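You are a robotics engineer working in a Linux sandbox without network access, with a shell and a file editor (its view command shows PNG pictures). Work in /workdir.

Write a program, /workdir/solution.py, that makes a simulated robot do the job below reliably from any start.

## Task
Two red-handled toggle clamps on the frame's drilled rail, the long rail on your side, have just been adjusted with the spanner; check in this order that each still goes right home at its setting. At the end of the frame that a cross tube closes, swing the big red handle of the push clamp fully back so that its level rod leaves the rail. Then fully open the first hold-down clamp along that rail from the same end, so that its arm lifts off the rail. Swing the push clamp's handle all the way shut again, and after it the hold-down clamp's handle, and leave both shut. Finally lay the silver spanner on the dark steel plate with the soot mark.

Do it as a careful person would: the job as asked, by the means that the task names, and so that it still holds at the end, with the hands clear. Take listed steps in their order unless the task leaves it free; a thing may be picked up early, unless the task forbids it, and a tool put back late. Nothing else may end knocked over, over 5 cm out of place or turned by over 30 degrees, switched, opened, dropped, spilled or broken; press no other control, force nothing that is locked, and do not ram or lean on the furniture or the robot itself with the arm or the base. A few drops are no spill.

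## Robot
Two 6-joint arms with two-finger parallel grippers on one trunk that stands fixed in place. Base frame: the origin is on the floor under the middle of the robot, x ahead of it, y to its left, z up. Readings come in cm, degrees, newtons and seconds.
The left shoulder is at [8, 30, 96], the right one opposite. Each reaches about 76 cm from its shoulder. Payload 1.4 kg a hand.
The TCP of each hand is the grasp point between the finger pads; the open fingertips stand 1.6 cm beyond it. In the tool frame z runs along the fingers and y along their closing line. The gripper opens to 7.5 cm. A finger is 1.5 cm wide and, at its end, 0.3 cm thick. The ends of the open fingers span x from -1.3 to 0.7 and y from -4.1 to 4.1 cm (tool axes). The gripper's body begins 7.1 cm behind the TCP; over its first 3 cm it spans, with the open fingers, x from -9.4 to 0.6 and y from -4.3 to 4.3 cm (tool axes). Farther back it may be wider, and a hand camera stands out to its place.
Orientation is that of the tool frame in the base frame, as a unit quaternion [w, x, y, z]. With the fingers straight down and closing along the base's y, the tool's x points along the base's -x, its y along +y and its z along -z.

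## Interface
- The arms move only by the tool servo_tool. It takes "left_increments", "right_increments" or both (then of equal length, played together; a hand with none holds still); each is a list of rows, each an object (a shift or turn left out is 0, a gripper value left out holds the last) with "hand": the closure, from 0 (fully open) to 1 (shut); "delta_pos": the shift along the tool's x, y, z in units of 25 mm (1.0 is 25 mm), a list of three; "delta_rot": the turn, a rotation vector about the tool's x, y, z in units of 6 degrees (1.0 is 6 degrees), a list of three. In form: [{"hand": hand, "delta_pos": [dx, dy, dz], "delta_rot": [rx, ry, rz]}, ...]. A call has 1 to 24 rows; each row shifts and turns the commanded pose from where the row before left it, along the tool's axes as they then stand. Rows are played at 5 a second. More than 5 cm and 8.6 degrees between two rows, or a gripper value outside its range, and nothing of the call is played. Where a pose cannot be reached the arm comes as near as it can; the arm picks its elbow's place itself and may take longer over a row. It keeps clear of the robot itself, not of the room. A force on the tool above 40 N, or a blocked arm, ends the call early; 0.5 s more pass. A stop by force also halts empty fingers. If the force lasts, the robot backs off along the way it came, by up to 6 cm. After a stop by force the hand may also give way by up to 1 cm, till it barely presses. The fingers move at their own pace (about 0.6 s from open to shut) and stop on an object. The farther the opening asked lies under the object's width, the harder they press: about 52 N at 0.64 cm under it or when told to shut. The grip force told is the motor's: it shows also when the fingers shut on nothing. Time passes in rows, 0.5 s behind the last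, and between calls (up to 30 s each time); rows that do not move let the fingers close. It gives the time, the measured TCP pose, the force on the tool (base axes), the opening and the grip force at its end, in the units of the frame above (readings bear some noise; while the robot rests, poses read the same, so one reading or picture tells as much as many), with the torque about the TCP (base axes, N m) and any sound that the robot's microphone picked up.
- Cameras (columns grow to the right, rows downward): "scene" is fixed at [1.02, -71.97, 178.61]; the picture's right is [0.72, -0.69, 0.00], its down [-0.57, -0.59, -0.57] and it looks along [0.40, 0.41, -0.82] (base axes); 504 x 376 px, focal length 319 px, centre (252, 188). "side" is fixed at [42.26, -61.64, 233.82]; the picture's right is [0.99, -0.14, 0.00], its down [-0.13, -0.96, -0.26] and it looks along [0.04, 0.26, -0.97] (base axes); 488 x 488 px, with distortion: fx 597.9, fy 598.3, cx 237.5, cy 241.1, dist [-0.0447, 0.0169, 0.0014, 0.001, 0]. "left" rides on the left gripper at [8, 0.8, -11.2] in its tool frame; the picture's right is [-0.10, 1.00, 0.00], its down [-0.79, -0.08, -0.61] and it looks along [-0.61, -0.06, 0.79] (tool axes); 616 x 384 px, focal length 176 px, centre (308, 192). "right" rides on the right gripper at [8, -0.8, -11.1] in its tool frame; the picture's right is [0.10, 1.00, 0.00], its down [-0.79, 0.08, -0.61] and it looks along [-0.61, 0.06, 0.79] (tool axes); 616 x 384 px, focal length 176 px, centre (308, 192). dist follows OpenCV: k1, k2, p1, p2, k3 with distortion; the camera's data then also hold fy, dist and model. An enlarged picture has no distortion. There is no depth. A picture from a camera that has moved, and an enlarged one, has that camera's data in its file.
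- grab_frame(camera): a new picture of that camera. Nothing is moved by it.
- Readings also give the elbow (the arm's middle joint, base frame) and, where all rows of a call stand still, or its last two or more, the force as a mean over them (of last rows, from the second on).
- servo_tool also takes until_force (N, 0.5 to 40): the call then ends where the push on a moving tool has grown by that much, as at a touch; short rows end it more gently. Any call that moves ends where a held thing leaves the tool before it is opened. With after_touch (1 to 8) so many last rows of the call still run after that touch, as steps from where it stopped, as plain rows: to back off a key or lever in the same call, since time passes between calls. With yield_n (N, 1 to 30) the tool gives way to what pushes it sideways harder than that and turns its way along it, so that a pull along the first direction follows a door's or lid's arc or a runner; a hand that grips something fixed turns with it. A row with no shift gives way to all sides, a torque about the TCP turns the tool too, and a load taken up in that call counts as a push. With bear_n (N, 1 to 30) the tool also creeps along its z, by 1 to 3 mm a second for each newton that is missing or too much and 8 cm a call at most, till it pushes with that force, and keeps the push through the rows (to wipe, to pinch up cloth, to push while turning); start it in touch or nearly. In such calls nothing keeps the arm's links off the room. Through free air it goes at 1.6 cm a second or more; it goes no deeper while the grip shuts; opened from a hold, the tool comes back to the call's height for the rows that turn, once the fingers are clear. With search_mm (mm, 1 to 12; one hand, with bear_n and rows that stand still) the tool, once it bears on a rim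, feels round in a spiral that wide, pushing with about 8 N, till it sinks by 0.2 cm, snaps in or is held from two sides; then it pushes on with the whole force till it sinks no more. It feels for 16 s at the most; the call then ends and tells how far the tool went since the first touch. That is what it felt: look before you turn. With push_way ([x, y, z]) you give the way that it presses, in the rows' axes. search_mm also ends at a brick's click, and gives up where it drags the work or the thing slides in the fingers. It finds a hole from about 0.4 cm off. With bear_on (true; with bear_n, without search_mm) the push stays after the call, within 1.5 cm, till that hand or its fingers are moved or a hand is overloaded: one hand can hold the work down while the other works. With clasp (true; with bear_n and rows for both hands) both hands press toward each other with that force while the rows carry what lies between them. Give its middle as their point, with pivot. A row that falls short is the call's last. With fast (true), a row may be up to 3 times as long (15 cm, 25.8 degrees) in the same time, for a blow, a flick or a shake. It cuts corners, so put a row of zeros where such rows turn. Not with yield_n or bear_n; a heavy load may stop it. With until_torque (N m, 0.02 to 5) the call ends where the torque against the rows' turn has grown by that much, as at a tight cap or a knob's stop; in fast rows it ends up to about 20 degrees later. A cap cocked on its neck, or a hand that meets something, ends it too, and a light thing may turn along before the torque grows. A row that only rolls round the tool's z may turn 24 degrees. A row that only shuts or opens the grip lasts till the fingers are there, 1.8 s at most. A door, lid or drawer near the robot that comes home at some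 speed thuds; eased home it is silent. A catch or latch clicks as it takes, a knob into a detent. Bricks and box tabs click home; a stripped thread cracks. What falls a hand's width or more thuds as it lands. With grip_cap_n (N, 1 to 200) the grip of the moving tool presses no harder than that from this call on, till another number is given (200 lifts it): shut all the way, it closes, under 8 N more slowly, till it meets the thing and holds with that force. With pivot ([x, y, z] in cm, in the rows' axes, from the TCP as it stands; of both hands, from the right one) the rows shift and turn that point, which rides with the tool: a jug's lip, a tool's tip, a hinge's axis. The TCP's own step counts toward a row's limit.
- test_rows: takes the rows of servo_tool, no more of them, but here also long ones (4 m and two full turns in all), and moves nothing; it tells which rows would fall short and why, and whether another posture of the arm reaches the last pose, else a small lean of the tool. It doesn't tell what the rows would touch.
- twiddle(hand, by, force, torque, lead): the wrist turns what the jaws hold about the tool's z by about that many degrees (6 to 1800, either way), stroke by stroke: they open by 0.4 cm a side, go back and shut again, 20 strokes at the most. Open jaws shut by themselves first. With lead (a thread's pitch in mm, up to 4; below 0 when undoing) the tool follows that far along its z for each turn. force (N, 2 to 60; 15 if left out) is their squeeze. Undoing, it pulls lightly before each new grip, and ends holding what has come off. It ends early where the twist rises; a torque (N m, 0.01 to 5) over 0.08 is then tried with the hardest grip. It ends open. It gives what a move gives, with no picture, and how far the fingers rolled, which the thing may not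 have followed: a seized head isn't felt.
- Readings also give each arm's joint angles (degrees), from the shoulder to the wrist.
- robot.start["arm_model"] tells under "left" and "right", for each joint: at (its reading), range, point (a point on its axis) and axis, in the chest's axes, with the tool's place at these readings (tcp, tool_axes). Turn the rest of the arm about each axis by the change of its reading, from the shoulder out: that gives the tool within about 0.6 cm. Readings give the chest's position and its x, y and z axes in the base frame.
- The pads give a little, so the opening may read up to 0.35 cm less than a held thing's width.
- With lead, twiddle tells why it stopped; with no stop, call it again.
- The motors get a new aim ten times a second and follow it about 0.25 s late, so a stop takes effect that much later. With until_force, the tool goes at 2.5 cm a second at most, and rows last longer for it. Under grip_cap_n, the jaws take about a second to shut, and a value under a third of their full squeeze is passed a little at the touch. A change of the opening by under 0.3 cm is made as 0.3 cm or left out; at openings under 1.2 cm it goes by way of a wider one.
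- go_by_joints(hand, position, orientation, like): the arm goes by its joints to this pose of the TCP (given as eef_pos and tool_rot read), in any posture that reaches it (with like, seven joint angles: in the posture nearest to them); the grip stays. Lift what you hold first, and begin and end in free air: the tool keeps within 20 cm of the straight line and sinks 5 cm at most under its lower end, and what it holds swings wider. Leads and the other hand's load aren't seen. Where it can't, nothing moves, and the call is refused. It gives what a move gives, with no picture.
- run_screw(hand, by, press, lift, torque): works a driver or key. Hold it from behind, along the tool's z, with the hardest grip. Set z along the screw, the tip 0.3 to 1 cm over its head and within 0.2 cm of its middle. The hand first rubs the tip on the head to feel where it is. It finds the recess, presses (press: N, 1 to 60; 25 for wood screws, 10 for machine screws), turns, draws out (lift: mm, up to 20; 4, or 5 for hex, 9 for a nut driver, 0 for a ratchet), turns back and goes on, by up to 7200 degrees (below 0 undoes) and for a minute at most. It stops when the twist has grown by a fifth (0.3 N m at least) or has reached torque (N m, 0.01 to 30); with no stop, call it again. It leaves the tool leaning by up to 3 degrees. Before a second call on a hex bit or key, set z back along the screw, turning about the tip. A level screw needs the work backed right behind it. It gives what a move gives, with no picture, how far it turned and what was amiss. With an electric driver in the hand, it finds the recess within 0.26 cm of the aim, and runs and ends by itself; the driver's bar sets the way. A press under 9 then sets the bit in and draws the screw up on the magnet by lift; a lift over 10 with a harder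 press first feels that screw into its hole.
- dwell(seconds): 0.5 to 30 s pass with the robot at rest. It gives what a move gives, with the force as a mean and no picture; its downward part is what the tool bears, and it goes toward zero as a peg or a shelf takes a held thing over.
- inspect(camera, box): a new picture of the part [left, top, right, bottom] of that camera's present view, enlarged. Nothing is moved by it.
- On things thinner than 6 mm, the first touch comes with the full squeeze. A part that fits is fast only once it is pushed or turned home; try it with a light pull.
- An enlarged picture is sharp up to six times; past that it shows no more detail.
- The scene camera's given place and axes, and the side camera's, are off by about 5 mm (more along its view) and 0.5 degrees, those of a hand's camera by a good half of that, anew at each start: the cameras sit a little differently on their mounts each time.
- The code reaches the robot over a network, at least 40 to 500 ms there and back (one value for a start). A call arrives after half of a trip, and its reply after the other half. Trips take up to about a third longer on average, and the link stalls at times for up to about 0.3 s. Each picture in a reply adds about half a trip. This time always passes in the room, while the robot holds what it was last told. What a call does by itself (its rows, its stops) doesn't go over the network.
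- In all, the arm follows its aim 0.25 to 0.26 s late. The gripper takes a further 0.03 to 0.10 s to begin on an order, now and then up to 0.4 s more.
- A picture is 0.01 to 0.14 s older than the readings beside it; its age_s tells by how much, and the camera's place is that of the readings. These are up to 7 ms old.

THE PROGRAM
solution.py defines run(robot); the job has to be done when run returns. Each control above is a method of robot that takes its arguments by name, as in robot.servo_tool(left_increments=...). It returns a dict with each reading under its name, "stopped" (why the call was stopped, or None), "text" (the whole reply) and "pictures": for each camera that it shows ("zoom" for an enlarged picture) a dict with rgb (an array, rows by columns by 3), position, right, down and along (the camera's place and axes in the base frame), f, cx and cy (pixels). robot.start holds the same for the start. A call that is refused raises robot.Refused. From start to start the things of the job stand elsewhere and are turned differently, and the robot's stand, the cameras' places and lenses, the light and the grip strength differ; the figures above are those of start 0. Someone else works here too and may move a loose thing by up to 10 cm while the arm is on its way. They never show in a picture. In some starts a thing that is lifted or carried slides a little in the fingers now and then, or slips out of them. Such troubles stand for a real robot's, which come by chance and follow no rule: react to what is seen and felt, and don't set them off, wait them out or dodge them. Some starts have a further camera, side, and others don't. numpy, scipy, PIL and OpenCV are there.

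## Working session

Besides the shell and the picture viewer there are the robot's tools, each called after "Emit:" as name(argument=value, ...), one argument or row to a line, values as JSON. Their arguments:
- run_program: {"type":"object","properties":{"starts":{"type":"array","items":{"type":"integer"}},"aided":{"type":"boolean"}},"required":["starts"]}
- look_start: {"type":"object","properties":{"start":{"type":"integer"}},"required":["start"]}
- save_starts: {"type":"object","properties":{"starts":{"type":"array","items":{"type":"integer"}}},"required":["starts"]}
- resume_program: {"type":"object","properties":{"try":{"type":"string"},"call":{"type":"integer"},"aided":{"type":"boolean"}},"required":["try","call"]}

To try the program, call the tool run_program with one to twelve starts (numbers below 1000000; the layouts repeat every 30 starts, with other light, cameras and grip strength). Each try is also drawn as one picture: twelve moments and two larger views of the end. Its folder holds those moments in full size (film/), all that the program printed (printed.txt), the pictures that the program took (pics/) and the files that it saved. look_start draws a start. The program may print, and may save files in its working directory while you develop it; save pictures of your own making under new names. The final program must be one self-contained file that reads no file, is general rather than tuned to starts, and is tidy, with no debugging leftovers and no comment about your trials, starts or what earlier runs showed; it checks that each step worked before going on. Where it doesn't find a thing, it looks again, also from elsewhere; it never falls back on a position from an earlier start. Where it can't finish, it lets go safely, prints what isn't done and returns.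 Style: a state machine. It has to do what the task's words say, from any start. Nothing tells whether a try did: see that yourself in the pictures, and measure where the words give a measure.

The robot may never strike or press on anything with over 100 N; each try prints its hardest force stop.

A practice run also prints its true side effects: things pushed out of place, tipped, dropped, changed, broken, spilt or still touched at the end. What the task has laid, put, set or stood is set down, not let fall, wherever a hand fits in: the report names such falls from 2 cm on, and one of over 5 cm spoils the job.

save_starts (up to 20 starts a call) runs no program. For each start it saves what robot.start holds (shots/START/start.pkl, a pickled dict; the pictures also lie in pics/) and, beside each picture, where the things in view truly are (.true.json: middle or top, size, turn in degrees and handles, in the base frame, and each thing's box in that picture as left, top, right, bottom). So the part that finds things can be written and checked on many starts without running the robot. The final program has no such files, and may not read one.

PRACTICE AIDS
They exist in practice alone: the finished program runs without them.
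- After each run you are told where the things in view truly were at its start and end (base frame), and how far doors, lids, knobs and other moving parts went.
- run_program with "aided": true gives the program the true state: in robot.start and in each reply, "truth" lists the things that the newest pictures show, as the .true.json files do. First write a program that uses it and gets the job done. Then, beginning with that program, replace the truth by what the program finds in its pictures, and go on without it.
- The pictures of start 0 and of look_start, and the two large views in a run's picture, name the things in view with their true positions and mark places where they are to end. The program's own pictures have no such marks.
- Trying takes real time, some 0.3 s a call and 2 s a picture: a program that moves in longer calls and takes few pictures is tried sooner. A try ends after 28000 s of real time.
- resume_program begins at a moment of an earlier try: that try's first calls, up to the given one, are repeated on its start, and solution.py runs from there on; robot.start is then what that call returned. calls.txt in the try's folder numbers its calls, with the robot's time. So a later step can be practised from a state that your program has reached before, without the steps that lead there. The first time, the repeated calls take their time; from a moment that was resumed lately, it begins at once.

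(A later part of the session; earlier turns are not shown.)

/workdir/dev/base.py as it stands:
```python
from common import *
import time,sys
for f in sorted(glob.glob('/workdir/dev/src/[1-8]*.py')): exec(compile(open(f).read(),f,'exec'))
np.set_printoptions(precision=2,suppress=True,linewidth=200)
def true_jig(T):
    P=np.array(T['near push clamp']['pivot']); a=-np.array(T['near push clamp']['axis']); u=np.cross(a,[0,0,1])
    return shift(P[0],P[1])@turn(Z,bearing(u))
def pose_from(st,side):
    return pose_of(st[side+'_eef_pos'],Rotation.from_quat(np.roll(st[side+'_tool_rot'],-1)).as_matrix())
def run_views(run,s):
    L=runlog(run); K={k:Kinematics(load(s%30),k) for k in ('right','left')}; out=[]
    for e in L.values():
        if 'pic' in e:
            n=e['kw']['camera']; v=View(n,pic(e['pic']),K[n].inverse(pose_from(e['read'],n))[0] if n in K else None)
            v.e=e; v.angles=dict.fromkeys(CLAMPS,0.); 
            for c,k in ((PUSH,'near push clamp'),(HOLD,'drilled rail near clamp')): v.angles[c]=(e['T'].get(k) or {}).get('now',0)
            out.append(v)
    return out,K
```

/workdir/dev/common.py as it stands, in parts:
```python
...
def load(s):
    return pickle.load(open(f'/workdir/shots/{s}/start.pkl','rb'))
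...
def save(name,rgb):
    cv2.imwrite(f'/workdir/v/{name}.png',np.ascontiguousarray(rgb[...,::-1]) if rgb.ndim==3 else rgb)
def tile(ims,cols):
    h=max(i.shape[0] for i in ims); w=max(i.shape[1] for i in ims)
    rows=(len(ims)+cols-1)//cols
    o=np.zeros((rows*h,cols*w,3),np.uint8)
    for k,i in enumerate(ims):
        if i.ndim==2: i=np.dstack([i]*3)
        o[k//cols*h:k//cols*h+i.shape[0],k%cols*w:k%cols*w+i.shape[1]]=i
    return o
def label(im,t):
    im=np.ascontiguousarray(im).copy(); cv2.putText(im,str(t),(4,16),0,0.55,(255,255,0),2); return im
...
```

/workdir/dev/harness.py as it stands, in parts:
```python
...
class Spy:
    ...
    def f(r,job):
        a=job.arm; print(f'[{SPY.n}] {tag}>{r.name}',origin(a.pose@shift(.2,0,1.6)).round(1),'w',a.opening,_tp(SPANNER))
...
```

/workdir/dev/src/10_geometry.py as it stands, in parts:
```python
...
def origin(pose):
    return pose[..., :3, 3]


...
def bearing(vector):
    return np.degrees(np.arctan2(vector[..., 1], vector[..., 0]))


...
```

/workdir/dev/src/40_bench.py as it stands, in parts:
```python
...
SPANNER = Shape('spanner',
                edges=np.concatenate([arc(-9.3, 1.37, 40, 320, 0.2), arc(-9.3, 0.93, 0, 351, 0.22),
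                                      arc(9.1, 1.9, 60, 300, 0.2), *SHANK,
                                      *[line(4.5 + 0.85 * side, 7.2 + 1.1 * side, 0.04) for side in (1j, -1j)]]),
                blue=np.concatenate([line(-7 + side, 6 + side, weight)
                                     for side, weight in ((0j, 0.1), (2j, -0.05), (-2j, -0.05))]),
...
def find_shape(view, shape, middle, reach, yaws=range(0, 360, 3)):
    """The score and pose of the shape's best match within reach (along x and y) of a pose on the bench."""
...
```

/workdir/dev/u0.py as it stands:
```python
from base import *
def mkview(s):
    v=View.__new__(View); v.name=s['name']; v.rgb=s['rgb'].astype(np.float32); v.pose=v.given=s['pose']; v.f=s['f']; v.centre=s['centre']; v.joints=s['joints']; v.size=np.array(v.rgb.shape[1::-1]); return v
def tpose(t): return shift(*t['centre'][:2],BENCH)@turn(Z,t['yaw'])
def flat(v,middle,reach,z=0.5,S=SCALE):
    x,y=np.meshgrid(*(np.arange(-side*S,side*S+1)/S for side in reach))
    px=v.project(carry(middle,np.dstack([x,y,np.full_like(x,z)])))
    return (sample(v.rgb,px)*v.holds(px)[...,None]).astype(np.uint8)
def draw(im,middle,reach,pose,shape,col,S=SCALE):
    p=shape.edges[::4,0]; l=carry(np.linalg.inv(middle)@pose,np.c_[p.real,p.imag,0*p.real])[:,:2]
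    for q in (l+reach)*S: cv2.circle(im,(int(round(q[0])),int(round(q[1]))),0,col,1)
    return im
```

```bash
cd /workdir/dev; python3 sm.py 034 | cut -c1-900; grep -E "cal |find spanner right" ../runs/034_start150000/printed.txt | cut -c1-120 | sed 's/(\[22.7.*//' | head -20; cat > u1.py <<'E'
from u0 import *
ims=[]
S=[s for s in pickle.load(open(f'../runs/034_start150000/shots.pkl','rb')) if s['shape']=='spanner' and s['k'] and s['reach'][0]>5]
for s in S:
    v=mkview(s); m=s['middle']; r=(20,7); f=find_shape(v,SPANNER,m,(10,10),range(-15,16,3)); print(round(f[0],2),origin(np.linalg.inv(m)@f[1]),bearing((np.linalg.inv(m)@f[1])[:3,0]).round())
    im=flat(v,m,r,S=8); draw(im,m,r,f[1],SPANNER,(255,0,0),8); draw(im,m,r,m,SPANNER,(0,0,255),8); 
    ims.append(label(im,f"{s['n']} {s['r'][0]:.2f}"))
save('p',tile(ims,3))
E
python3 u1.py
```

```text
150000: rP>115 rH>16 rH>62 rPb>-0 rHbb>7 rH>-0 p.80 p.73 P.79 s.63 s.69 S.71*4 T[c1.64 l0 o2.0 s22] S.29 S.49 pick>S4.54 P.80 s.64 s.68 S.73*4 T[c2.92 l0 o2.0 s22] S.15*6 S.18 pick>S4.54 P.80 s.64 s.59 S.73*4 T[c3.15 l25 o4.0 s22] S0.08*4 S0.06*4 pick>S4.54 P.80 s.64 s.69 S.73*4 T[c3.62 l0 o2.0 s22] S.14*5 S.14*12 pick>S4.54 P.80 s.64 s.69 S.76*4 T[c4.05 l25 o4.0 s22] S0.15*5 S0.14*5 pick>S4.54 P.80 s.63 s.61 S.73*4 T[c4.33 l0 o2.0 s22] S.16*5 S.16*5 pick>S4.54
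   Not done: laying the spanner on the plate; taking the hands away
 calls 323 time 670.5 cpu 58
[46] t110 cal right [ 58.54 -32.01  -0.07] [ 0.2  0.2  0.3  0.1  1.4  1.   0.3  0.7 -0.7  0.9 -1.5 -3.9]
  [239] find spanner right 0.71 [ 20.4 -56.4] 78 
  [243] find spanner right 0.29 [ 21.7 -55.3] 78 
  [243] find spanner right 0.49 [ 22.4 -51.1] 75 
  [254] find spanner right 0.73 [ 20.  -56.2] 81 
  [258] find spanner right 0.15 [ 19.7 -58. ] 84 
  [258] find spanner right 0.18 [ 21.8 -51.7] 78 
  [269] find spanner right 0.73 [ 20.  -56.4] 81 
  [273] find spanner right -0.08 [ 19.8 -55.6] 84 
  [273] find spanner right -0.06 [ 19.8 -55.6] 84 
  [284] find spanner right 0.73 [ 20.  -56.2] 81 
  [288] find spanner right 0.14 [ 19.8 -57.4] 84 
  [288] find spanner right 0.14 [ 18.6 -65.1] 81 
  [299] find spanner right 0.76 [ 19.8 -56.4] 81 
  [303] find spanner right -0.15 [ 19.9 -57.3] 84 
  [303] find spanner right -0.14 [ 19.9 -57.3] 84 
  [314] find spanner right 0.73 [ 19.8 -56.4] 81 
  [318] find spanner right 0.16 [ 19.6 -57.8] 84 
  [318] find spanner right 0.16 [ 19.6 -57.8] 84 
0.75 [ 3.2 -1.8  0. ] 3.0
0.77 [ 3.2 -2.   0. ] 3.0
0.55 [ 6.2 -2.4  0. ] -3.0
0.77 [ 3.2 -2.   0. ] 3.0
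0.55 [ 3.6 -2.8  0. ] 0.0
0.78 [ 3.4 -2.2  0. ] 3.0
```

```bash
cd /workdir/dev; ls; wc -l src/*.py; cat build.sh; cat src/90_job.py
```

```text
ba.pkl
ba.py
base.py
build.sh
cal.pkl
cal.py
cal2.py
common.py
det.pkl
e1.py
e2.py
e3.py
e4.py
e5.py
e6.py
e7.py
e8.py
ed.py
fin.py
final_026.py
final_028.py
final_032.py
harness.py
k.py
kin.py
lay.py
lay2.py
lib0.py
m1.py
m2.py
m3.py
pat.py
pf.py
pics.py
pp.py
probe.py
red.py
shapefit.py
sm.py
src
t.py
t21.py
t5.py
t6.py
tb.py
tc.py
td.py
tf.py
tg.py
th.pkl
th.py
ti.py
tj.pkl
tj.py
tk.py
tl.py
tm.py
tm_no.npy
tm_pl.npy
tm_sp.npy
tp.py
tt.py
u0.py
u1.py
u2.pkl
u2.py
u3.py
u4.py
u5.py
u6.py
    6 src/00_about.py
   86 src/10_geometry.py
    4 src/15_errors.py
   84 src/20_cell.py
   78 src/30_view.py
  130 src/32_fit.py
  105 src/40_bench.py
   98 src/50_kinematics.py
   56 src/52_room.py
   94 src/54_arm.py
   96 src/60_strokes.py
  125 src/65_transfer.py
  320 src/70_cell.py
  187 src/90_job.py
 1469 total
#!/bin/bash
# build.sh [final|dev|noside] [main file]
cd /workdir/dev
main=${2:-src/90_job.py}
if [ "$1" = final ]; then cat src/[0-8]*.py $main > ../solution.py
else (cat src/[0-8]*.py $main; echo; [ "$1" = noside ] && echo NO_SIDE=True || echo NO_SIDE=False; [ "$1" = blind ] && echo BLIND=True || echo BLIND=False; cat harness.py) > ../solution.py; fi
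python3 -c "import sys; sys.path.insert(0,'/workdir'); sys.dont_write_bytecode=True; import solution" && wc -l ../solution.py
# ---------------------------------------------------------------------------------------------
# The job
# ---------------------------------------------------------------------------------------------

class State(Enum):
    RAISE_ARMS = 'raising the arms'
    FIND_JIG = 'finding the clamps'
    CALIBRATE = 'calibrating the cameras'
    OPEN_PUSH = 'opening the push clamp'
    OPEN_HOLD = 'opening the hold-down clamp'
    SHUT_PUSH = 'shutting the push clamp'
    SHUT_HOLD = 'shutting the hold-down clamp'
    CHECK_HANDLE = 'looking where the handle stands'
    SURVEY_BENCH = 'finding the spanner and the plate'
    PICK_UP = 'picking up the spanner'
    CARRY = 'carrying the spanner'
    SET_DOWN = 'laying the spanner on the plate'
    LET_GO = 'letting go of the spanner'
    RETIRE = 'taking the hands away'
    GIVE_UP = 'giving up'
    DONE = 'done'


# For each handle move: the clamp, the angle that it is to reach and the state that follows then.
HANDLE_MOVES = {State.OPEN_PUSH: (PUSH, PUSH.travel, State.OPEN_HOLD),
                State.OPEN_HOLD: (HOLD, HOLD.travel, State.SHUT_PUSH),
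                State.SHUT_PUSH: (PUSH, 0, State.SHUT_HOLD),
                State.SHUT_HOLD: (HOLD, 0, State.SURVEY_BENCH)}
AFTER_SETBACK = {State.CALIBRATE: State.FIND_JIG, State.PICK_UP: State.LET_GO,
                 **dict.fromkeys(HANDLE_MOVES, State.CHECK_HANDLE)}
STEPS = (*HANDLE_MOVES, State.SET_DOWN, State.RETIRE)
SPANNER_STATES = State.SURVEY_BENCH, State.PICK_UP, State.CARRY, State.SET_DOWN, State.LET_GO
MOST_VISITS = {state: 24 if state in SPANNER_STATES else 9 for state in State}
AHEAD = np.linspace((60, -35, 95), (60, 35, 95), 5)
SHANK_WIDTHS = 1.1, 2.6
SPANNER_OPENING = 4.5
SPANNER_WEIGHT = 1.2  # N


class Job:
    """Each state's method returns the next state. A setback leads to the same state, but see AFTER_SETBACK."""

    def __init__(self, robot):
        self.robot, self.cell = robot, Cell(robot)
        self.state, self.visits, self.finished = State.RAISE_ARMS, Counter(), set()
        self.move, self.stalled = None, False
        self.arm = self.spanner = self.plate = self.transfer = None
        self.on_plate, self.failed = False, []

    def run(self):
        while self.state is not State.DONE:
            self.visits[self.state] += 1
            if self.visits[self.state] > MOST_VISITS[self.state]:
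                self.state = State.GIVE_UP
            action = self.move_handle if self.state in HANDLE_MOVES else getattr(self, self.state.name.lower())
            try:
                self.state = action()
            except (Setback, self.robot.Refused) as trouble:
                print(f'While {self.state.value}: {trouble}')
                self.state = AFTER_SETBACK.get(self.state, self.state)

    def raise_arms(self):
        """A hand may begin right beside a handle, so a first look at the jig comes before any move."""
        self.cell.find_jig([self.cell.whole_view(name) for name in self.cell.cameras])
        for arm in self.cell.arms:
            self.cell.lift(arm)
        for arm in self.cell.arms:
            self.cell.rest(arm, AHEAD, always=True)
        return State.FIND_JIG

    def find_jig(self):
        """If the fixed cameras did not suffice, the hands' cameras sweep the room as well, each time from higher up."""
        cell, again, views = self.cell, self.visits[State.FIND_JIG] - 1, []
        if again:
            cell.forget_jig()
            for arm, yaw in product(cell.arms, (-25, 0, 25, 50)):
                cell.travel(arm, arm.model.forward(np.array([yaw * arm.outward, -again, 72 - 3 * again, 75, 0, 0])))
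                views.append(cell.whole_view(arm.side))
        if not cell.find_jig([cell.whole_view(name) for name in cell.cameras] + views):
            raise Setback('no pattern of red grips is in sight')
        bench = origin(cell.jig @ shift(*SIDE_BENCH, BENCH))
        self.arm = min(cell.arms, key=lambda arm: norm(arm.model.base - bench))
        return State.CALIBRATE

    def calibrate(self):
        self.cell.engage(self.arm)
        self.cell.note_shut_clamps()
        return State.OPEN_PUSH

    def move_handle(self):
        self.move, self.stalled, self.visits[State.CHECK_HANDLE] = self.state, False, 0
        clamp, goal, _ = HANDLE_MOVES[self.move]
        self.stalled = self.cell.work(clamp, goal)
        return State.CHECK_HANDLE

    def check_handle(self):
        """An open handle, which is harder to measure, may read a little short if it was felt to meet its stop."""
        clamp, goal, following = HANDLE_MOVES[self.move]
        slack = 2.5 if goal == 0 else 1.5 * self.visits[self.move] if self.stalled else 1
        if abs(self.cell.measure(clamp) - goal) > slack:
            return self.move
        self.finished.add(self.move)
        return following

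    def survey_bench(self):
        """Plans the spanner's next move, or finds that it lies well on the plate. It is put straight once at most."""
        self.cell.engage(self.arm)
        self.plate = self.cell.locate(self.arm, PLATE, self.plate)
        self.spanner = self.cell.locate(self.arm, SPANNER, self.spanner)
        along, across, _ = origin(np.linalg.inv(self.plate) @ self.spanner)
        off_middle = np.hypot(along / 3, across / 2)
        if off_middle < (1.5 if self.on_plate else 1):
            self.finished.add(State.SET_DOWN)
            return State.RETIRE
        self.on_plate = off_middle < 1.5
        self.transfer = TransferPlanner(self.cell.room(self.arm), self.plate, self.failed).next_transfer(self.spanner)
        return State.PICK_UP

    def spanner_lies_at(self, pose, held):
        """Whether the hand's camera, as it stands, shows the spanner there, and not better farther along its length.

        When it is held, the fingers hide its shank and the low camera stretches it.
        """
        view = self.cell.whole_view(self.arm.side)
        shape, play, least = (HELD_SPANNER, 4, 0) if held else (SPANNER, 2, GOOD_MATCH / 3)
        there, along = (find_shape(view, shape, pose, (reach, 1), yaws=(-3, 0, 3))[0] for reach in (play, 10))
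        return there > max(least, along - 0.08)

    def pick_up(self):
        """The spanner may be moved at any time, so it is looked at from just above and once more in the fingers.

        If this fails, its place is forgotten and the whole bench is searched anew.
        """
        arm, way = self.arm, self.transfer.way @ self.transfer.grip
        seen, self.spanner = self.spanner, None
        self.failed.append(way[0])
        arm.set_fingers(SPANNER_OPENING)
        self.cell.travel(arm, shift(z=HOVER_HEIGHT) @ way[0])
        if not self.spanner_lies_at(seen, held=False):
            return State.SURVEY_BENCH
        arm.touch_down(way[0])
        arm.set_fingers(0)
        if not SHANK_WIDTHS[0] < arm.opening < SHANK_WIDTHS[1]:
            raise Setback("the fingers missed the spanner's shank")
        if not self.spanner_lies_at(self.transfer.way[0], held=True):
            raise Setback('the fingers hold the spanner at the wrong place')
        self.failed.pop()
        return State.CARRY

    def carry(self):
        """Heights count from where the bench was felt. If the hand is stopped, the spanner is put down there."""
        arm, way = self.arm, self.transfer.way @ self.transfer.grip
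        way = shift(z=arm.pose[2, 3] - way[0, 2, 3]) @ way
        self.spanner = self.transfer.way[-1]
        if not arm.play([arm.model.pushing(pose, (0, 0, SPANNER_WEIGHT)) for pose in way[1:-1]], pace=1.5):
            held = arm.pose @ np.linalg.inv(self.transfer.grip)
            self.spanner = shift(*origin(held)[:2], BENCH) @ turn(Z, bearing(held[:3, X]))
        return State.SET_DOWN if arm.opening > 0.3 else State.LET_GO

    def set_down(self):
        self.arm.touch_down(self.spanner @ self.transfer.grip)
        return State.LET_GO

    def let_go(self):
        arm = self.arm
        arm.relax()
        arm.set_fingers(SPANNER_OPENING)
        arm.move([shift(z=1.5) @ arm.pose, shift(z=3) @ arm.pose @ shift(z=-3)], pace=1.2)
        return State.SURVEY_BENCH

    def retire(self):
        for arm in self.cell.arms:
            self.cell.rest(arm, AHEAD, always=True)
        print('Both clamps were opened fully and are shut again; the spanner lies on the plate.')
        return State.DONE

    def give_up(self):
        for arm in self.cell.arms:
            with suppress(Setback, self.robot.Refused):
                arm.set_fingers(SPANNER_OPENING)
                self.cell.rest(arm, AHEAD, always=True)
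        print('Not done:', '; '.join(step.value for step in STEPS if step not in self.finished))
        return State.DONE


def run(robot):
    Job(robot).run()
```

```bash
cd /workdir/dev; cat src/70_cell.py src/65_transfer.py
```

```text
# ---------------------------------------------------------------------------------------------
# The robot in its work cell
# ---------------------------------------------------------------------------------------------

REST_POSTURES = np.array([(yaw, *shape, 0, 0) for yaw in range(-90, 91, 15)
                          for shape in ((-35, 110, 45), (-60, 150, 5))], float)
LOOKING_POSTURES = np.random.default_rng(0).uniform((-80, -55, 30, -75, -75, -108), (80, 85, 160, 80, 75, 108),
                                                    (40000, 6))


class Cell:
    """The robot together with what it knows of the jig."""

    def __init__(self, robot):
        self.robot = robot
        self.arms = [Arm(robot, 'right'), Arm(robot, 'left')]
        self.cameras = {name: View(name, picture) for name, picture in robot.start['pictures'].items()
                        if name not in ('right', 'left')}
        self.calibration = self.worker = None
        self.calibrated = set()
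        self.angles = dict.fromkeys(CLAMPS, 0.0)
        self.shut_sights = {}
        self.eyes = defaultdict(list)
        self.efforts, self.uses = Counter(), Counter()

    @property
    def jig(self):
        return self.calibration and self.calibration.jig()

    # Getting about

    def room(self, arm, angles=None, alone=False):
        balls = [other.model.balls(other.q) for other in self.arms if other is not arm and not alone]
        if self.calibration:
            handles = np.concatenate([clamp.balls((angles or self.angles)[clamp]) for clamp in CLAMPS[:4]])
            balls.append(np.c_[carry(self.jig, handles[:, :3]), handles[:, 3]])
        return Room(arm.model, self.jig, np.concatenate(balls))

    def travel(self, arm, pose):
        way = self.room(arm).route(arm.q, arm.model.inverse(pose)[0])
        arm.move(arm.model.forward(np.r_[way, way[-1:]]))

    def lift(self, arm):
        """Takes the hand up to the clamps' height, after a step aside that frees it from whatever is near."""
        arm.set_fingers(2)
        steps = np.array([length * about(Z, way)[:, X] for length, way in product((0, 4, 8), range(0, 360, 20))])
        rise = (0, 0, max(99 - arm.pose[2, 3], 0))
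        ways = pose_of(np.r_[np.linspace(steps / 5, steps, 5), np.linspace(steps, steps + rise, 6)]) @ arm.pose
        costs = self.room(arm).strain(ways, spare=5).mean(0) + norm(steps) / 100
        if not any(arm.play(ways[:, choice]) for choice in np.argsort(costs)[:5]):
            raise Setback(f'the {arm.side} hand does not come free')

    def rest(self, arm, points, always=False):
        """Folds the arm up where it hides the points least, unless it is out of the cameras' way as it is."""
        def openness(q):
            lines = [np.linspace(points, origin(camera.pose), 50).reshape(-1, 3) for camera in self.cameras.values()]
            gaps = [np.clip(ball_distance(line, arm.model.balls(q)).min(-1), -5, 5) for line in lines]
            return sum(gap * (1 if name == 'scene' else 0.2) for name, gap in zip(self.cameras, gaps))

        if always or openness(arm.q) < 3:
            poses = arm.model.forward(REST_POSTURES)
            costs = (20 * self.room(arm).strain(poses) - openness(REST_POSTURES) + norm(REST_POSTURES - arm.q) / 100
                     + (arm.outward * REST_POSTURES[:, 0] < 0))
            self.travel(arm, poses[costs.argmin()])

    def engage(self, arm):
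        """Makes the arm ready for work, with the other one folded away to its own side."""
        for other in self.arms:
            if other is not arm and (other.outward * other.q[0] < 20 or other.q[1] > -20):
                self.travel(other, other.model.forward(np.r_[30 * other.outward, REST_POSTURES[0, 1:]]))
        if arm not in self.calibrated:
            self.calibrate(arm)
        self.worker = arm

    def viewpoints(self, arm, points):
        """For each of LOOKING_POSTURES, the hand camera's place and which of the points it shows."""
        cameras, view = arm.model.forward(LOOKING_POSTURES) @ arm.camera, arm.first_view
        seen = carry(np.linalg.inv(cameras), points)
        inside = view.holds(view.lens(seen * [1.25, 1.25, 1])) & view.shows(view.lens(seen) + [0, 0.08 * view.f])
        return origin(cameras), inside & (seen[..., 2] > 8)

    def take_viewpoint(self, arm, merits):
        postures = LOOKING_POSTURES[np.argsort(-merits)[:500]]
        postures = postures[self.room(arm).clearance(postures) > 5]
        if not len(postures):
            raise Setback(f'the {arm.side} hand has no place to look from')
        self.travel(arm, arm.model.forward(postures[0]))

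    def staleness(self, eyes, thing):
        """For each place, how often the thing has been looked at from near there."""
        return sum(norm(eyes - eye) < 12 for eye in self.eyes[thing][-4:])

    def peer(self, arm, points, thing):
        """A view from close over the points, from a fresh place."""
        eyes, shown = self.viewpoints(arm, points)
        lines = eyes - points.mean(0)
        self.take_viewpoint(arm, 5 * shown.mean(1) + 3 * lines[:, 2] / norm(lines) - np.abs(norm(lines) - 26) / 20
                            - norm(LOOKING_POSTURES - arm.q) / 400 - self.staleness(eyes, thing))
        view = self.whole_view(arm.side)
        self.eyes[thing].append(origin(view.pose))
        return view

    # Taking pictures

    def view_of(self, name, picture):
        view = View(name, picture, next((arm.joints for arm in self.arms if arm.side == name), None))
        if self.calibration:
            view.pose = self.calibration.camera(view)
        return view

    def whole_view(self, name):
        """A new picture; a fixed camera's is taken as an enlargement, which has no distortion."""
        if name not in self.cameras:
            return self.view_of(name, self.robot.grab_frame(camera=name)['pictures'][name])
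        box = [0, 0, *self.cameras[name].size.tolist()]
        return self.view_of(name, self.robot.inspect(camera=name, box=box)['pictures']['zoom'])

    def enlarge(self, view, points):
        """A sharp view of the part of a camera's view that holds the points; none if it holds none."""
        pixels = view.project(points)
        if not view.holds(pixels).any():
            return []
        low, high = np.maximum(pixels.min(0) - 15, 0), np.minimum(pixels.max(0) + 15, view.size)
        reply = self.robot.inspect(camera=view.name, box=[int(n) for n in (*low, *high)])
        return [self.view_of(view.name, reply['pictures']['zoom'])]

    def grip_points(self, clamp, angles=None):
        """Points of the clamp's grip at these angles, or all along its travel."""
        angles = np.linspace(0, clamp.travel, 5) if angles is None else np.atleast_1d(angles)
        return carry(self.jig, clamp.vertices(angles)[:, [0, 3, 24, 27, 36]].reshape(-1, 3))

    # Learning where things are

    def observe(self, views, least, target=None):
        matches = self.calibration.observe(views, self.angles, least, target)
        for arm in self.arms:
            arm.model.offsets = self.calibration.offsets(arm.side)
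        return matches

    def find_jig(self, views):
        """Starts the calibration from the guess at the jig that matches most grips in the views."""
        best = 1.4
        for jig in [jig for view in views for jig in guess_jig(view)]:
            calibration = Calibration(jig, self.cameras, {arm.side: arm.model for arm in self.arms})
            score = sum(sum(calibration.observe([view], self.angles, 1.4).values()) for view in views)
            if score > best:
                best, self.calibration = score, calibration
        return self.calibration is not None

    def forget_jig(self):
        self.calibration, self.calibrated = None, set()
        for arm in self.arms:
            arm.model.offsets = np.zeros(6)

    def calibrate(self, arm):
        """Looks at the grips from postures that differ much, to learn the arm's offsets.

        The jig's far half is much like its near one, so it takes five grips to be sure which is which.
        """
        grips = np.array([self.grip_points(clamp, angle).mean(0) for clamp, angle in self.angles.items()])
        eyes, shown = self.viewpoints(arm, grips)
        ranges = np.where(shown, norm(grips - eyes[:, None]), np.inf)
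        fitting = ((ranges < 65).sum(1) >= 4) & (ranges.min(1) < 28) & (eyes[:, 2] > grips[:, 2].max() + 6)
        novelty, good, confirmed = 1 / (1 + norm(LOOKING_POSTURES - arm.q)) + shown.sum(1), 0, set()
        arm.set_fingers(2)
        for look in range(14):
            wanted = [clamp not in confirmed and len(confirmed) < 5 and look > 3 for clamp in CLAMPS]
            self.take_viewpoint(arm, fitting * novelty * (1 + 2 * (ranges[:, wanted] < 40).any(1)))
            matches = self.observe([self.whole_view(arm.side)], 2)
            good += any(matches.values())
            confirmed |= {clamp for clamp, match in matches.items() if match > 0.5}
            if good >= 8 and len(confirmed) >= 5:
                break
            apart = norm((LOOKING_POSTURES - arm.q) * [2, 1, 1, 1, 1, 0.7])
            novelty = np.minimum(novelty, apart) if look else apart
        if good < 4 or len(confirmed) < 5:
            raise Setback(f"the {arm.side} hand's camera does not show the clamps where they should be")
        self.calibrated.add(arm)

    def note_shut_clamps(self):
        """Notes how each fixed camera sees the shut handles; later angles are measured from that."""
        for arm in self.arms:
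            self.rest(arm, np.r_[self.grip_points(PUSH, 0), self.grip_points(HOLD, 0)])
        for camera, clamp in product(self.cameras.values(), (PUSH, HOLD)):
            for view in self.enlarge(camera, self.grip_points(clamp)):
                self.observe([view], 0.6, clamp)
                sight, covariance, _ = self.calibration.expect(view)
                covariance = block_diag(covariance, 0) + np.diag([0.1, 0.1, 0, 0, 0, 0, 0.01])
                fit = fit_grips([view], sight, covariance, {clamp: 0}, None)
                if fit.matches[clamp] > 0.5:
                    self.shut_sights[view.name, clamp] = motion(fit.change) @ sight

    def look_from_the_side(self, arm, clamp):
        """Reads the handle's angle with the hand's camera, from along the line of its hinge."""
        points = self.grip_points(clamp)
        eyes, shown = self.viewpoints(arm, points)
        lines = eyes - points.mean(0)
        self.take_viewpoint(arm, 5 * shown.mean(1) + 3 * np.abs(lines @ self.jig[:3, Y]) / norm(lines)
                            - np.abs(norm(lines) - 20) / 20 - self.staleness(eyes, clamp))
        whole = self.whole_view(arm.side)
        self.eyes[clamp].append(origin(whole.pose))
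        return [read_angle(view, *self.calibration.expect(view)[:2], clamp) for view in self.enlarge(whole, points)]

    def measure(self, clamp):
        """Looks how far the handle is open: with the fixed cameras, and with a hand's if they leave doubt."""
        for arm in self.arms:
            with suppress(Setback):
                self.rest(arm, self.grip_points(clamp, self.angles[clamp]))
        steady = np.diag(np.repeat((0.03, 0.005), 3) ** 2)
        readings = [read_angle(view, self.shut_sights[name, clamp], steady, clamp)
                    for name, camera in self.cameras.items() if (name, clamp) in self.shut_sights
                    for view in self.enlarge(camera, self.grip_points(clamp))]
        for _ in range(3):
            if not any(match > 0.6 and variance < 4 for _, variance, match in readings):
                readings += self.look_from_the_side(self.worker, clamp)
        angles, variances, matches = np.reshape(readings, (-1, 3)).T
        if not any(matches > 0.45):
            raise Setback(f"the {clamp.name}'s handle is not in sight")
        trusted = matches > max(0.45, matches.max() - 0.25)
        self.angles[clamp] = float(np.clip(np.average(angles, weights=trusted / variances), 0, clamp.travel))
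        return self.angles[clamp]

    def bench_guesses(self, arm, shape, hint):
        """Where to look for a thing: where it was last, where the fixed cameras show it, then all along the bench."""
        if hint is not None:
            yield hint
        middle = self.jig @ shift(*SIDE_BENCH, BENCH)
        stations = middle @ shift(SIDE_BENCH_REACH[0] * np.array([0, -0.6, 0.6]))
        self.rest(arm, origin(stations))
        found = [find_shape(view, shape, middle, SIDE_BENCH_REACH) for camera in self.cameras.values()
                 for view in self.enlarge(camera, patch(middle, np.add(SIDE_BENCH_REACH, 4)))]
        yield from (pose for score, pose in sorted(found, key=lambda match: -match[0]) if score > 0.4 * GOOD_MATCH)
        yield from np.r_[stations, stations]

    def look_closely(self, arm, shape, guess):
        """The score and pose of the best match near a guess. One that lies well off it is looked at once more."""
        for _ in range(2):
            middle = pose_of(origin(guess), self.jig[:3, :3])
            whole = self.peer(arm, patch(middle, (10, 10)), shape)
            view, = self.enlarge(whole, patch(middle, (20, 20))) or [whole]
            score, guess = find_shape(view, shape, middle, (18, 18))
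            if score < 0.8 * GOOD_MATCH or norm(origin(guess - middle)) < 5:
                return score, guess
        return 0, guess

    def locate(self, arm, shape, hint=None):
        """The thing's pose on the bench. A doubtful match counts only where it was expected or no better one shows."""
        self.eyes[shape].clear()
        best, pose = GOOD_MATCH, None
        for guess in self.bench_guesses(arm, shape, hint):
            score, found = self.look_closely(arm, shape, guess)
            expected = hint is not None and norm(gap(found, hint) / np.repeat((3, 15), 3)) < 1
            if score > (0.8 * GOOD_MATCH if expected else SURE_MATCH):
                return found
            if score > best:
                best, pose = score, found
        if pose is None:
            raise Setback(f'the {shape.name} is not in sight')
        return pose

    # Working a clamp

    def plan_stroke(self, clamp, start, end, stiff):
        """The easiest arm and stroke. A kind of stroke that had to be repeated gives way to others."""
        strokes, awkward = zip(*possible_strokes(clamp, start, end, stiff))
        angles = np.linspace(start, max(end, 0), 6)
        tools = self.jig @ np.array([stroke.tool(angles) for stroke in strokes])
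        costs = []
        for arm in self.arms:
            rooms = [self.room(arm, {**self.angles, clamp: angle}, alone=True) for angle in angles]
            strains = [room.strain(tools[:, i], touching=True) for i, room in enumerate(rooms)]
            strains += [rooms[i].strain(tools[:, i] @ shift(z=-STAND_OFF), touching=True) for i in (0, -1)]
            worst = np.max(strains, 0)
            repeats = np.array([max(self.uses[arm, stroke.kind()] - 1, 0) for stroke in strokes])
            cost = worst + np.mean(strains, 0) + awkward + 0.2 * repeats + 0.4 * (arm not in self.calibrated)
            costs.append(np.where(worst < 1.3, cost, np.inf))
        side, choice = np.unravel_index(np.argmin(costs), np.shape(costs))
        if np.isinf(costs[side][choice]):
            raise Setback(f"neither hand reaches the {clamp.name}'s handle")
        return self.arms[side], strokes[choice]

    def approach(self, arm, stroke):
        """Brings the open fingers before the grip and takes a last look at it."""
        arm.set_fingers(stroke.width() + FINGER_PLAY)
        self.travel(arm, self.jig @ stroke.tool(stroke.start) @ shift(z=-STAND_OFF))
        view = self.whole_view(arm.side)
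        self.observe([view] + self.enlarge(view, self.grip_points(stroke.clamp, stroke.start)), 0.6, stroke.clamp)

    def take_hold(self, arm, stroke, squeeze):
        """Shuts the fingers round the grip; tells whether they hold something of its width."""
        tool = self.jig @ stroke.tool(stroke.start)
        arm.settle(tool @ shift(z=-STAND_OFF + 1), within=0.4)
        arm.settle(tool)
        arm.set_fingers(0, squeeze)
        return -0.4 < arm.opening - stroke.width() < (0.3 if stroke.roll else 0.6)

    def work(self, clamp, goal):
        """Moves the handle toward the goal with one hold on it; tells whether it was pushed till it stood."""
        start, brink = self.angles[clamp], clamp.stiff
        stiff = brink > 0 and start < (brink - 2 if goal else brink + 9)
        effort = min(self.efforts[clamp, goal, stiff], 3)
        end = goal if not stiff else brink + 11 + 2 * effort if goal else -10 - 2 * effort
        arm, stroke = self.plan_stroke(clamp, start, end, stiff)
        self.engage(arm)
        self.uses[arm, stroke.kind()] += 1
        self.approach(arm, stroke)
        try:
            if not self.take_hold(arm, stroke, 200 if stiff else 32 + 6 * effort):
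                raise Setback(f"the fingers missed the {clamp.name}'s grip")
            self.efforts[clamp, goal, stiff] += 1
            if stiff:
                lever_over(arm, stroke, self.jig, 7 + 2 * effort)
            return not stiff and swing(arm, stroke, self.jig, clamp.force + effort)
        finally:
            arm.relax()
            self.angles[clamp] = stroke.angle_at(origin(np.linalg.inv(self.jig) @ arm.pose))
            arm.set_fingers(stroke.width() + FINGER_PLAY)
            arm.move([arm.pose @ shift(z=-STAND_OFF)], pace=1.5)


# ---------------------------------------------------------------------------------------------
# Moving the spanner
# ---------------------------------------------------------------------------------------------

PLATE_THICKNESS = 0.4
CARRY_HEIGHT = 2.6
HOVER_HEIGHT = 6.0
SPANNER_SPINE = np.linspace((-9.2, 0, 0.5), (9.2, 0, 0.5), 7)


@dataclass
class Transfer:
    """A grip on the spanner (the tool's pose in its frame) and the spanner's poses on its way."""
    grip: np.ndarray
    way: np.ndarray
    cost: float


def spanner_grips():
    """Grips across the shank, how the spanner turns into each as the fingers shut, and how awkward each is.

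    Leaning the hand, gripping off the middle and coming at the shank askew all add reach.
    """
    leans, offsets = (-25, -12, 0, 12, 22, 30, 36, 42), (-5, -3, 0, 2, 4, 5.5)
    end, lean, behind, skew = np.array(list(product((0, 180), leans, offsets, (-22, 0, 22)))).T
    places = turn(Z, end) @ shift(-behind)
    return (places @ turn(Y, 180 - lean) @ shift(-0.2, 0, -1.6), places @ turn(Z, skew) @ np.linalg.inv(places),
            (lean / 70) ** 2 + (behind / 8) ** 2 + (skew / 35) ** 2)


def crowding(room, poses):
    """Like Room.strain, for the spanner itself."""
    points = carry(poses, SPANNER_SPINE)
    free = np.minimum(room.distance(points), box_distance(points, ROBOT_BOXES)).min(-1)
    return np.clip(1 - (free - 1) / 3, 0, 2) ** 2


def carrying_way(room, grip, start, end):
    """The cost and poses of a low way that stays over the bench and clear of what lies on it.

    A spanner that reaches under the robot's chest is drawn out before it is lifted.
    """
    to_jig = np.linalg.inv(room.jig)
    first, last = (np.r_[origin(pose), bearing(pose[:3, X])] for pose in to_jig @ [start, end])
    twist, high = wrap(last[3] - first[3]), BENCH + CARRY_HEIGHT
    covered = box_distance(carry(start, SPANNER_SPINE), ROBOT_BOXES).min() < 3
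    ways, costs = [], []
    for turned, share, ahead, inward, drawn in product((twist, twist - np.copysign(360, twist)), (0, 0.5, 1),
                                                       (0.2, 0.5, 0.8), (5, 9, 13), (0, 5)):
        via = np.array([first[0] + ahead * (last[0] - first[0]), BENCH_EDGE - inward, high, first[3] + share * turned])
        out = first[:2] + drawn * (via - first)[:2] / norm((via - first)[:2])
        lifted = (*out, first[2] + 0.3, first[3]) if covered else (*first[:2], high, first[3])
        corners = [(*out, high, first[3]), via, (*last[:2], high, first[3] + turned)]
        x, y, z, yaw = np.concatenate([[lifted], *np.linspace(corners[:2], corners[1:], 10, axis=1)]).T
        ways.append(room.jig @ shift(x, y, z) @ turn(Z, yaw))
        costs.append(np.hypot(np.diff(x), np.diff(y)).sum() / 150 + drawn / 15 + abs(inward - 9) / 100)
    ways = np.array(ways)
    crowded = crowding(room, ways[:, 1:])
    costs = costs + room.strain(ways @ grip, touching=True).max(1) + crowded.max(1) + crowded.mean(1)
    return costs.min(), np.r_[[start], ways[costs.argmin()], [end]]


class TransferPlanner:
    """Plans how the spanner gets to the plate. It shuns tool poses like those with which a pick-up failed."""

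    def __init__(self, room, plate, failed):
        self.room, self.plate, self.failed = room, plate, failed

    def strain(self, poses, height):
        return self.room.strain(np.array([poses, shift(z=height) @ poses]), touching=True).max(0)

    def onto(self, spanner, targets, drawbacks):
        """The best way to bring the spanner to one of the target poses with a single grip, if there is one."""
        grips, turns, costs = spanner_grips()
        starts = spanner @ turns
        picking = self.strain(starts @ grips, HOVER_HEIGHT)
        costs = costs + picking + np.maximum(crowding(self.room, starts) - crowding(self.room, spanner), 0)
        for pose in self.failed:
            costs += 0.7 * (norm(origin((starts @ grips - pose) @ shift(-4, 0, -10))) < 3)
        drawbacks, options = drawbacks + crowding(self.room, targets), []
        for start, grip, cost in compress(zip(starts, grips, costs), picking < 1):
            placing = self.strain(targets @ grip, CARRY_HEIGHT)
            twists = np.abs(wrap(bearing(targets[:, :3, X]) - bearing(start[:3, X])))
            totals = np.where(placing < 1, cost + placing + drawbacks + twists / 900, np.inf)
            options.append((totals.min(), grip, start, targets[totals.argmin()]))
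        best = None
        for cost, grip, start, target in sorted(options, key=lambda option: option[0])[:25]:
            if cost >= (best.cost - 0.1 if best else np.inf):
                break
            detour, way = carrying_way(self.room, grip, start, target)
            if self.room.strain(way @ grip, touching=True).max() < 1 and (not best or cost + detour / 2 < best.cost):
                best = Transfer(grip, way, cost + detour / 2)
        return best

    def onto_plate(self, spanner):
        """A transfer to the plate's middle, lengthwise if it can be; a far plate may be met a little short."""
        short, yaw = np.array(list(product((0, 1, 2), range(0, 360, 10)))).T
        back = (self.room.model.base - origin(self.plate)) * [1, 1, 0]
        targets = pose_of(short[:, None] * back / norm(back)) @ self.plate @ shift(z=PLATE_THICKNESS) @ turn(Z, yaw)
        return self.onto(spanner, targets, (short / 2.2) ** 2 + 0.2 * np.sin(np.radians(yaw)) ** 2)

    def onto_open_bench(self, spanner):
        """A transfer to where the hand has room for another grip, with the spanner pointing away from the arm."""
        along, inward, yaw = np.array(list(product(range(-36, 9, 3), (7, 10, 13), range(0, 360, 20)))).T
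        targets = self.room.jig @ shift(along, BENCH_EDGE - inward, BENCH) @ turn(Z, yaw)
        reach = origin(targets) - self.room.model.base
        drawbacks = (((norm(reach[:, :2]) - 48) / 12) ** 2 + 2 * (norm(origin(targets - self.plate)) < 19)
                     + 2 * np.sin(np.radians(bearing(targets[:, :3, X]) - bearing(reach))) ** 2)
        best = np.argsort(drawbacks)[:200]
        return self.onto(spanner, targets[best], drawbacks[best])

    def next_transfer(self, spanner):
        """Straight to the plate, unless that is so strained that changing grip on the way is easier."""
        direct = self.onto_plate(spanner)
        if direct and direct.cost < 1:
            return direct
        first = self.onto_open_bench(spanner)
        second = first and self.onto_plate(first.way[-1])
        if second and (not direct or max(first.cost, second.cost) + 0.5 < direct.cost):
            return first
        if not direct:
            raise Setback('the hand cannot bring the spanner to the plate')
        return direct
```

```bash
cd /workdir/dev; cat src/40_bench.py
```

```text
# ---------------------------------------------------------------------------------------------
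# Seeing the spanner and the plate. Places and directions in a top view are complex numbers.
# ---------------------------------------------------------------------------------------------

SCALE = 5  # pixels to a cm in a top view
GOOD_MATCH, SURE_MATCH = 0.5, 0.58


def line(start, end, weight):
    """Rows of place, direction and weight along a straight edge."""
    places = np.linspace(start, end, int(abs(end - start) * SCALE))
    return np.c_[places, np.gradient(places), np.full(len(places), weight / len(places))]


def arc(centre, radius, first, last, weight):
    spokes = radius * np.exp(1j * np.radians(np.linspace(first, last, 40)))
    return np.c_[centre + spokes, 1j * spokes, np.full(len(spokes), weight / len(spokes))]


def rectangle(length, width, weight):
    corners = (length * np.array([1, -1, -1, 1]) + 1j * width * np.array([1, 1, -1, -1])) / 2
    return np.concatenate([line(a, b, weight * abs(b - a) / (2 * length + 2 * width))
                           for a, b in zip(corners, np.roll(corners, -1))])


@dataclass(frozen=True, eq=False)
class Shape:
    """A flat steel thing: its edges, where it is bluer or less blue than the bench, and where it is plain grey.

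    Each of its sides has to show, so that one straight edge of something else does not pass for it.
    """
    name: str
    edges: np.ndarray
    blue: np.ndarray
    grey: np.ndarray
    sides: tuple = ()


SHANK = tuple(line(-7.8 + 0.8 * side, 4.5 + 0.8 * side, 0.15) for side in (1j, -1j))
SPANNER = Shape('spanner',
                edges=np.concatenate([arc(-9.3, 1.37, 40, 320, 0.2), arc(-9.3, 0.93, 0, 351, 0.22),
                                      arc(9.1, 1.9, 60, 300, 0.2), *SHANK,
                                      *[line(4.5 + 0.85 * side, 7.2 + 1.1 * side, 0.04) for side in (1j, -1j)]]),
                blue=np.concatenate([line(-7 + side, 6 + side, weight)
                                     for side, weight in ((0j, 0.1), (2j, -0.05), (-2j, -0.05))]),
                grey=rectangle(12, 0.8, 0.5), sides=SHANK)
HELD_SPANNER = replace(SPANNER, sides=())
PLATE = Shape('plate', edges=rectangle(15, 9, 0.5), blue=np.r_[rectangle(13.4, 7.4, 0.5), rectangle(16.6, 10.6, -0.5)],
              grey=rectangle(13.4, 7.4, 0.2))


def patch(middle, reach):
    """Nine points that span the bench round a pose."""
    return carry(middle, np.array(list(product((-1, 0, 1), (-1, 0, 1), (0,)))) * [*reach, 0])


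def stencil(places, values):
    reach = 12 * SCALE
    pixels = np.round(places * SCALE) + reach * (1 + 1j)
    image = np.zeros((2 * reach + 1, 2 * reach + 1), np.float32)
    np.add.at(image, (pixels.imag.astype(int), pixels.real.astype(int)), values)
    return image


def top_view(view, middle, reach):
    """Maps round a pose: the edges' doubled directions, what is bluer than the bench, what is coloured or black."""
    x, y = np.meshgrid(*(np.arange(-side * SCALE, side * SCALE + 1) / SCALE for side in reach))
    pixels = view.project(carry(middle, np.dstack([x, y, np.full_like(x, 0.5)])))
    seen = cv2.erode(view.holds(pixels).astype(np.uint8), np.ones((5, 5))) > 0
    colours = np.log(cv2.GaussianBlur(sample(view.rgb, pixels), (0, 0), 0.8) + 20)
    slope_y, slope_x = np.gradient(colours, axis=(0, 1))
    edges = ((slope_x + 1j * slope_y) ** 2).mean(-1)
    edges /= np.abs(edges) + 0.025 ** 2
    light = colours[..., 0] >= np.percentile(colours[..., 0], 60)
    red, green, blue = np.moveaxis(colours - np.median(colours[light], 0), -1, 0)
    unlike_steel = np.maximum((np.abs(blue - red - 0.07) - 0.27) / 0.15, (-green - 0.8) / 0.3)
    maps = np.dstack([edges.real, edges.imag, np.clip((blue - red) / 0.12, 0, 1), -np.clip(unlike_steel, 0, 1)])
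    return (maps * seen[..., None]).astype(np.float32)


def support(maps, centre, turned, edge):
    """How well an edge of a shape lies, give or take a pixel, on edges of its own direction in a top view."""
    places, ways = turned * edge[:, 0], turned * edge[:, 1] / np.abs(edge[:, 1])
    pixels = np.round(centre + places * SCALE + np.outer((-1j, 0, 1j), ways))
    seen = maps[pixels.imag.astype(int), pixels.real.astype(int), :2] @ [1, 1j]
    return (-seen / ways ** 2).real.mean(1).max()


def find_shape(view, shape, middle, reach, yaws=range(0, 360, 3)):
    """The score and pose of the shape's best match within reach (along x and y) of a pose on the bench."""
    maps = top_view(view, middle, np.add(reach, 12))
    places, ways, weights = shape.edges.T
    found = []
    for yaw in yaws:
        turned = np.exp(1j * np.radians(yaw))
        across = -weights * (turned * ways / np.abs(ways)) ** 2
        pattern = np.dstack([stencil(turned * places, across.real), stencil(turned * places, across.imag),
                             *[stencil(turned * area[:, 0], area[:, 2].real) for area in (shape.blue, shape.grey)]])
        _, score, _, pixel = cv2.minMaxLoc(cv2.matchTemplate(maps, pattern, cv2.TM_CCORR))
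        centre = complex(*np.add(pixel, 12 * SCALE))
        score -= max([0, *(0.6 - support(maps, centre, turned, side) for side in shape.sides)])
        found.append((score, middle @ shift(*np.divide(pixel, SCALE) - reach) @ turn(Z, yaw)))
    return max(found, key=lambda match: match[0])
```

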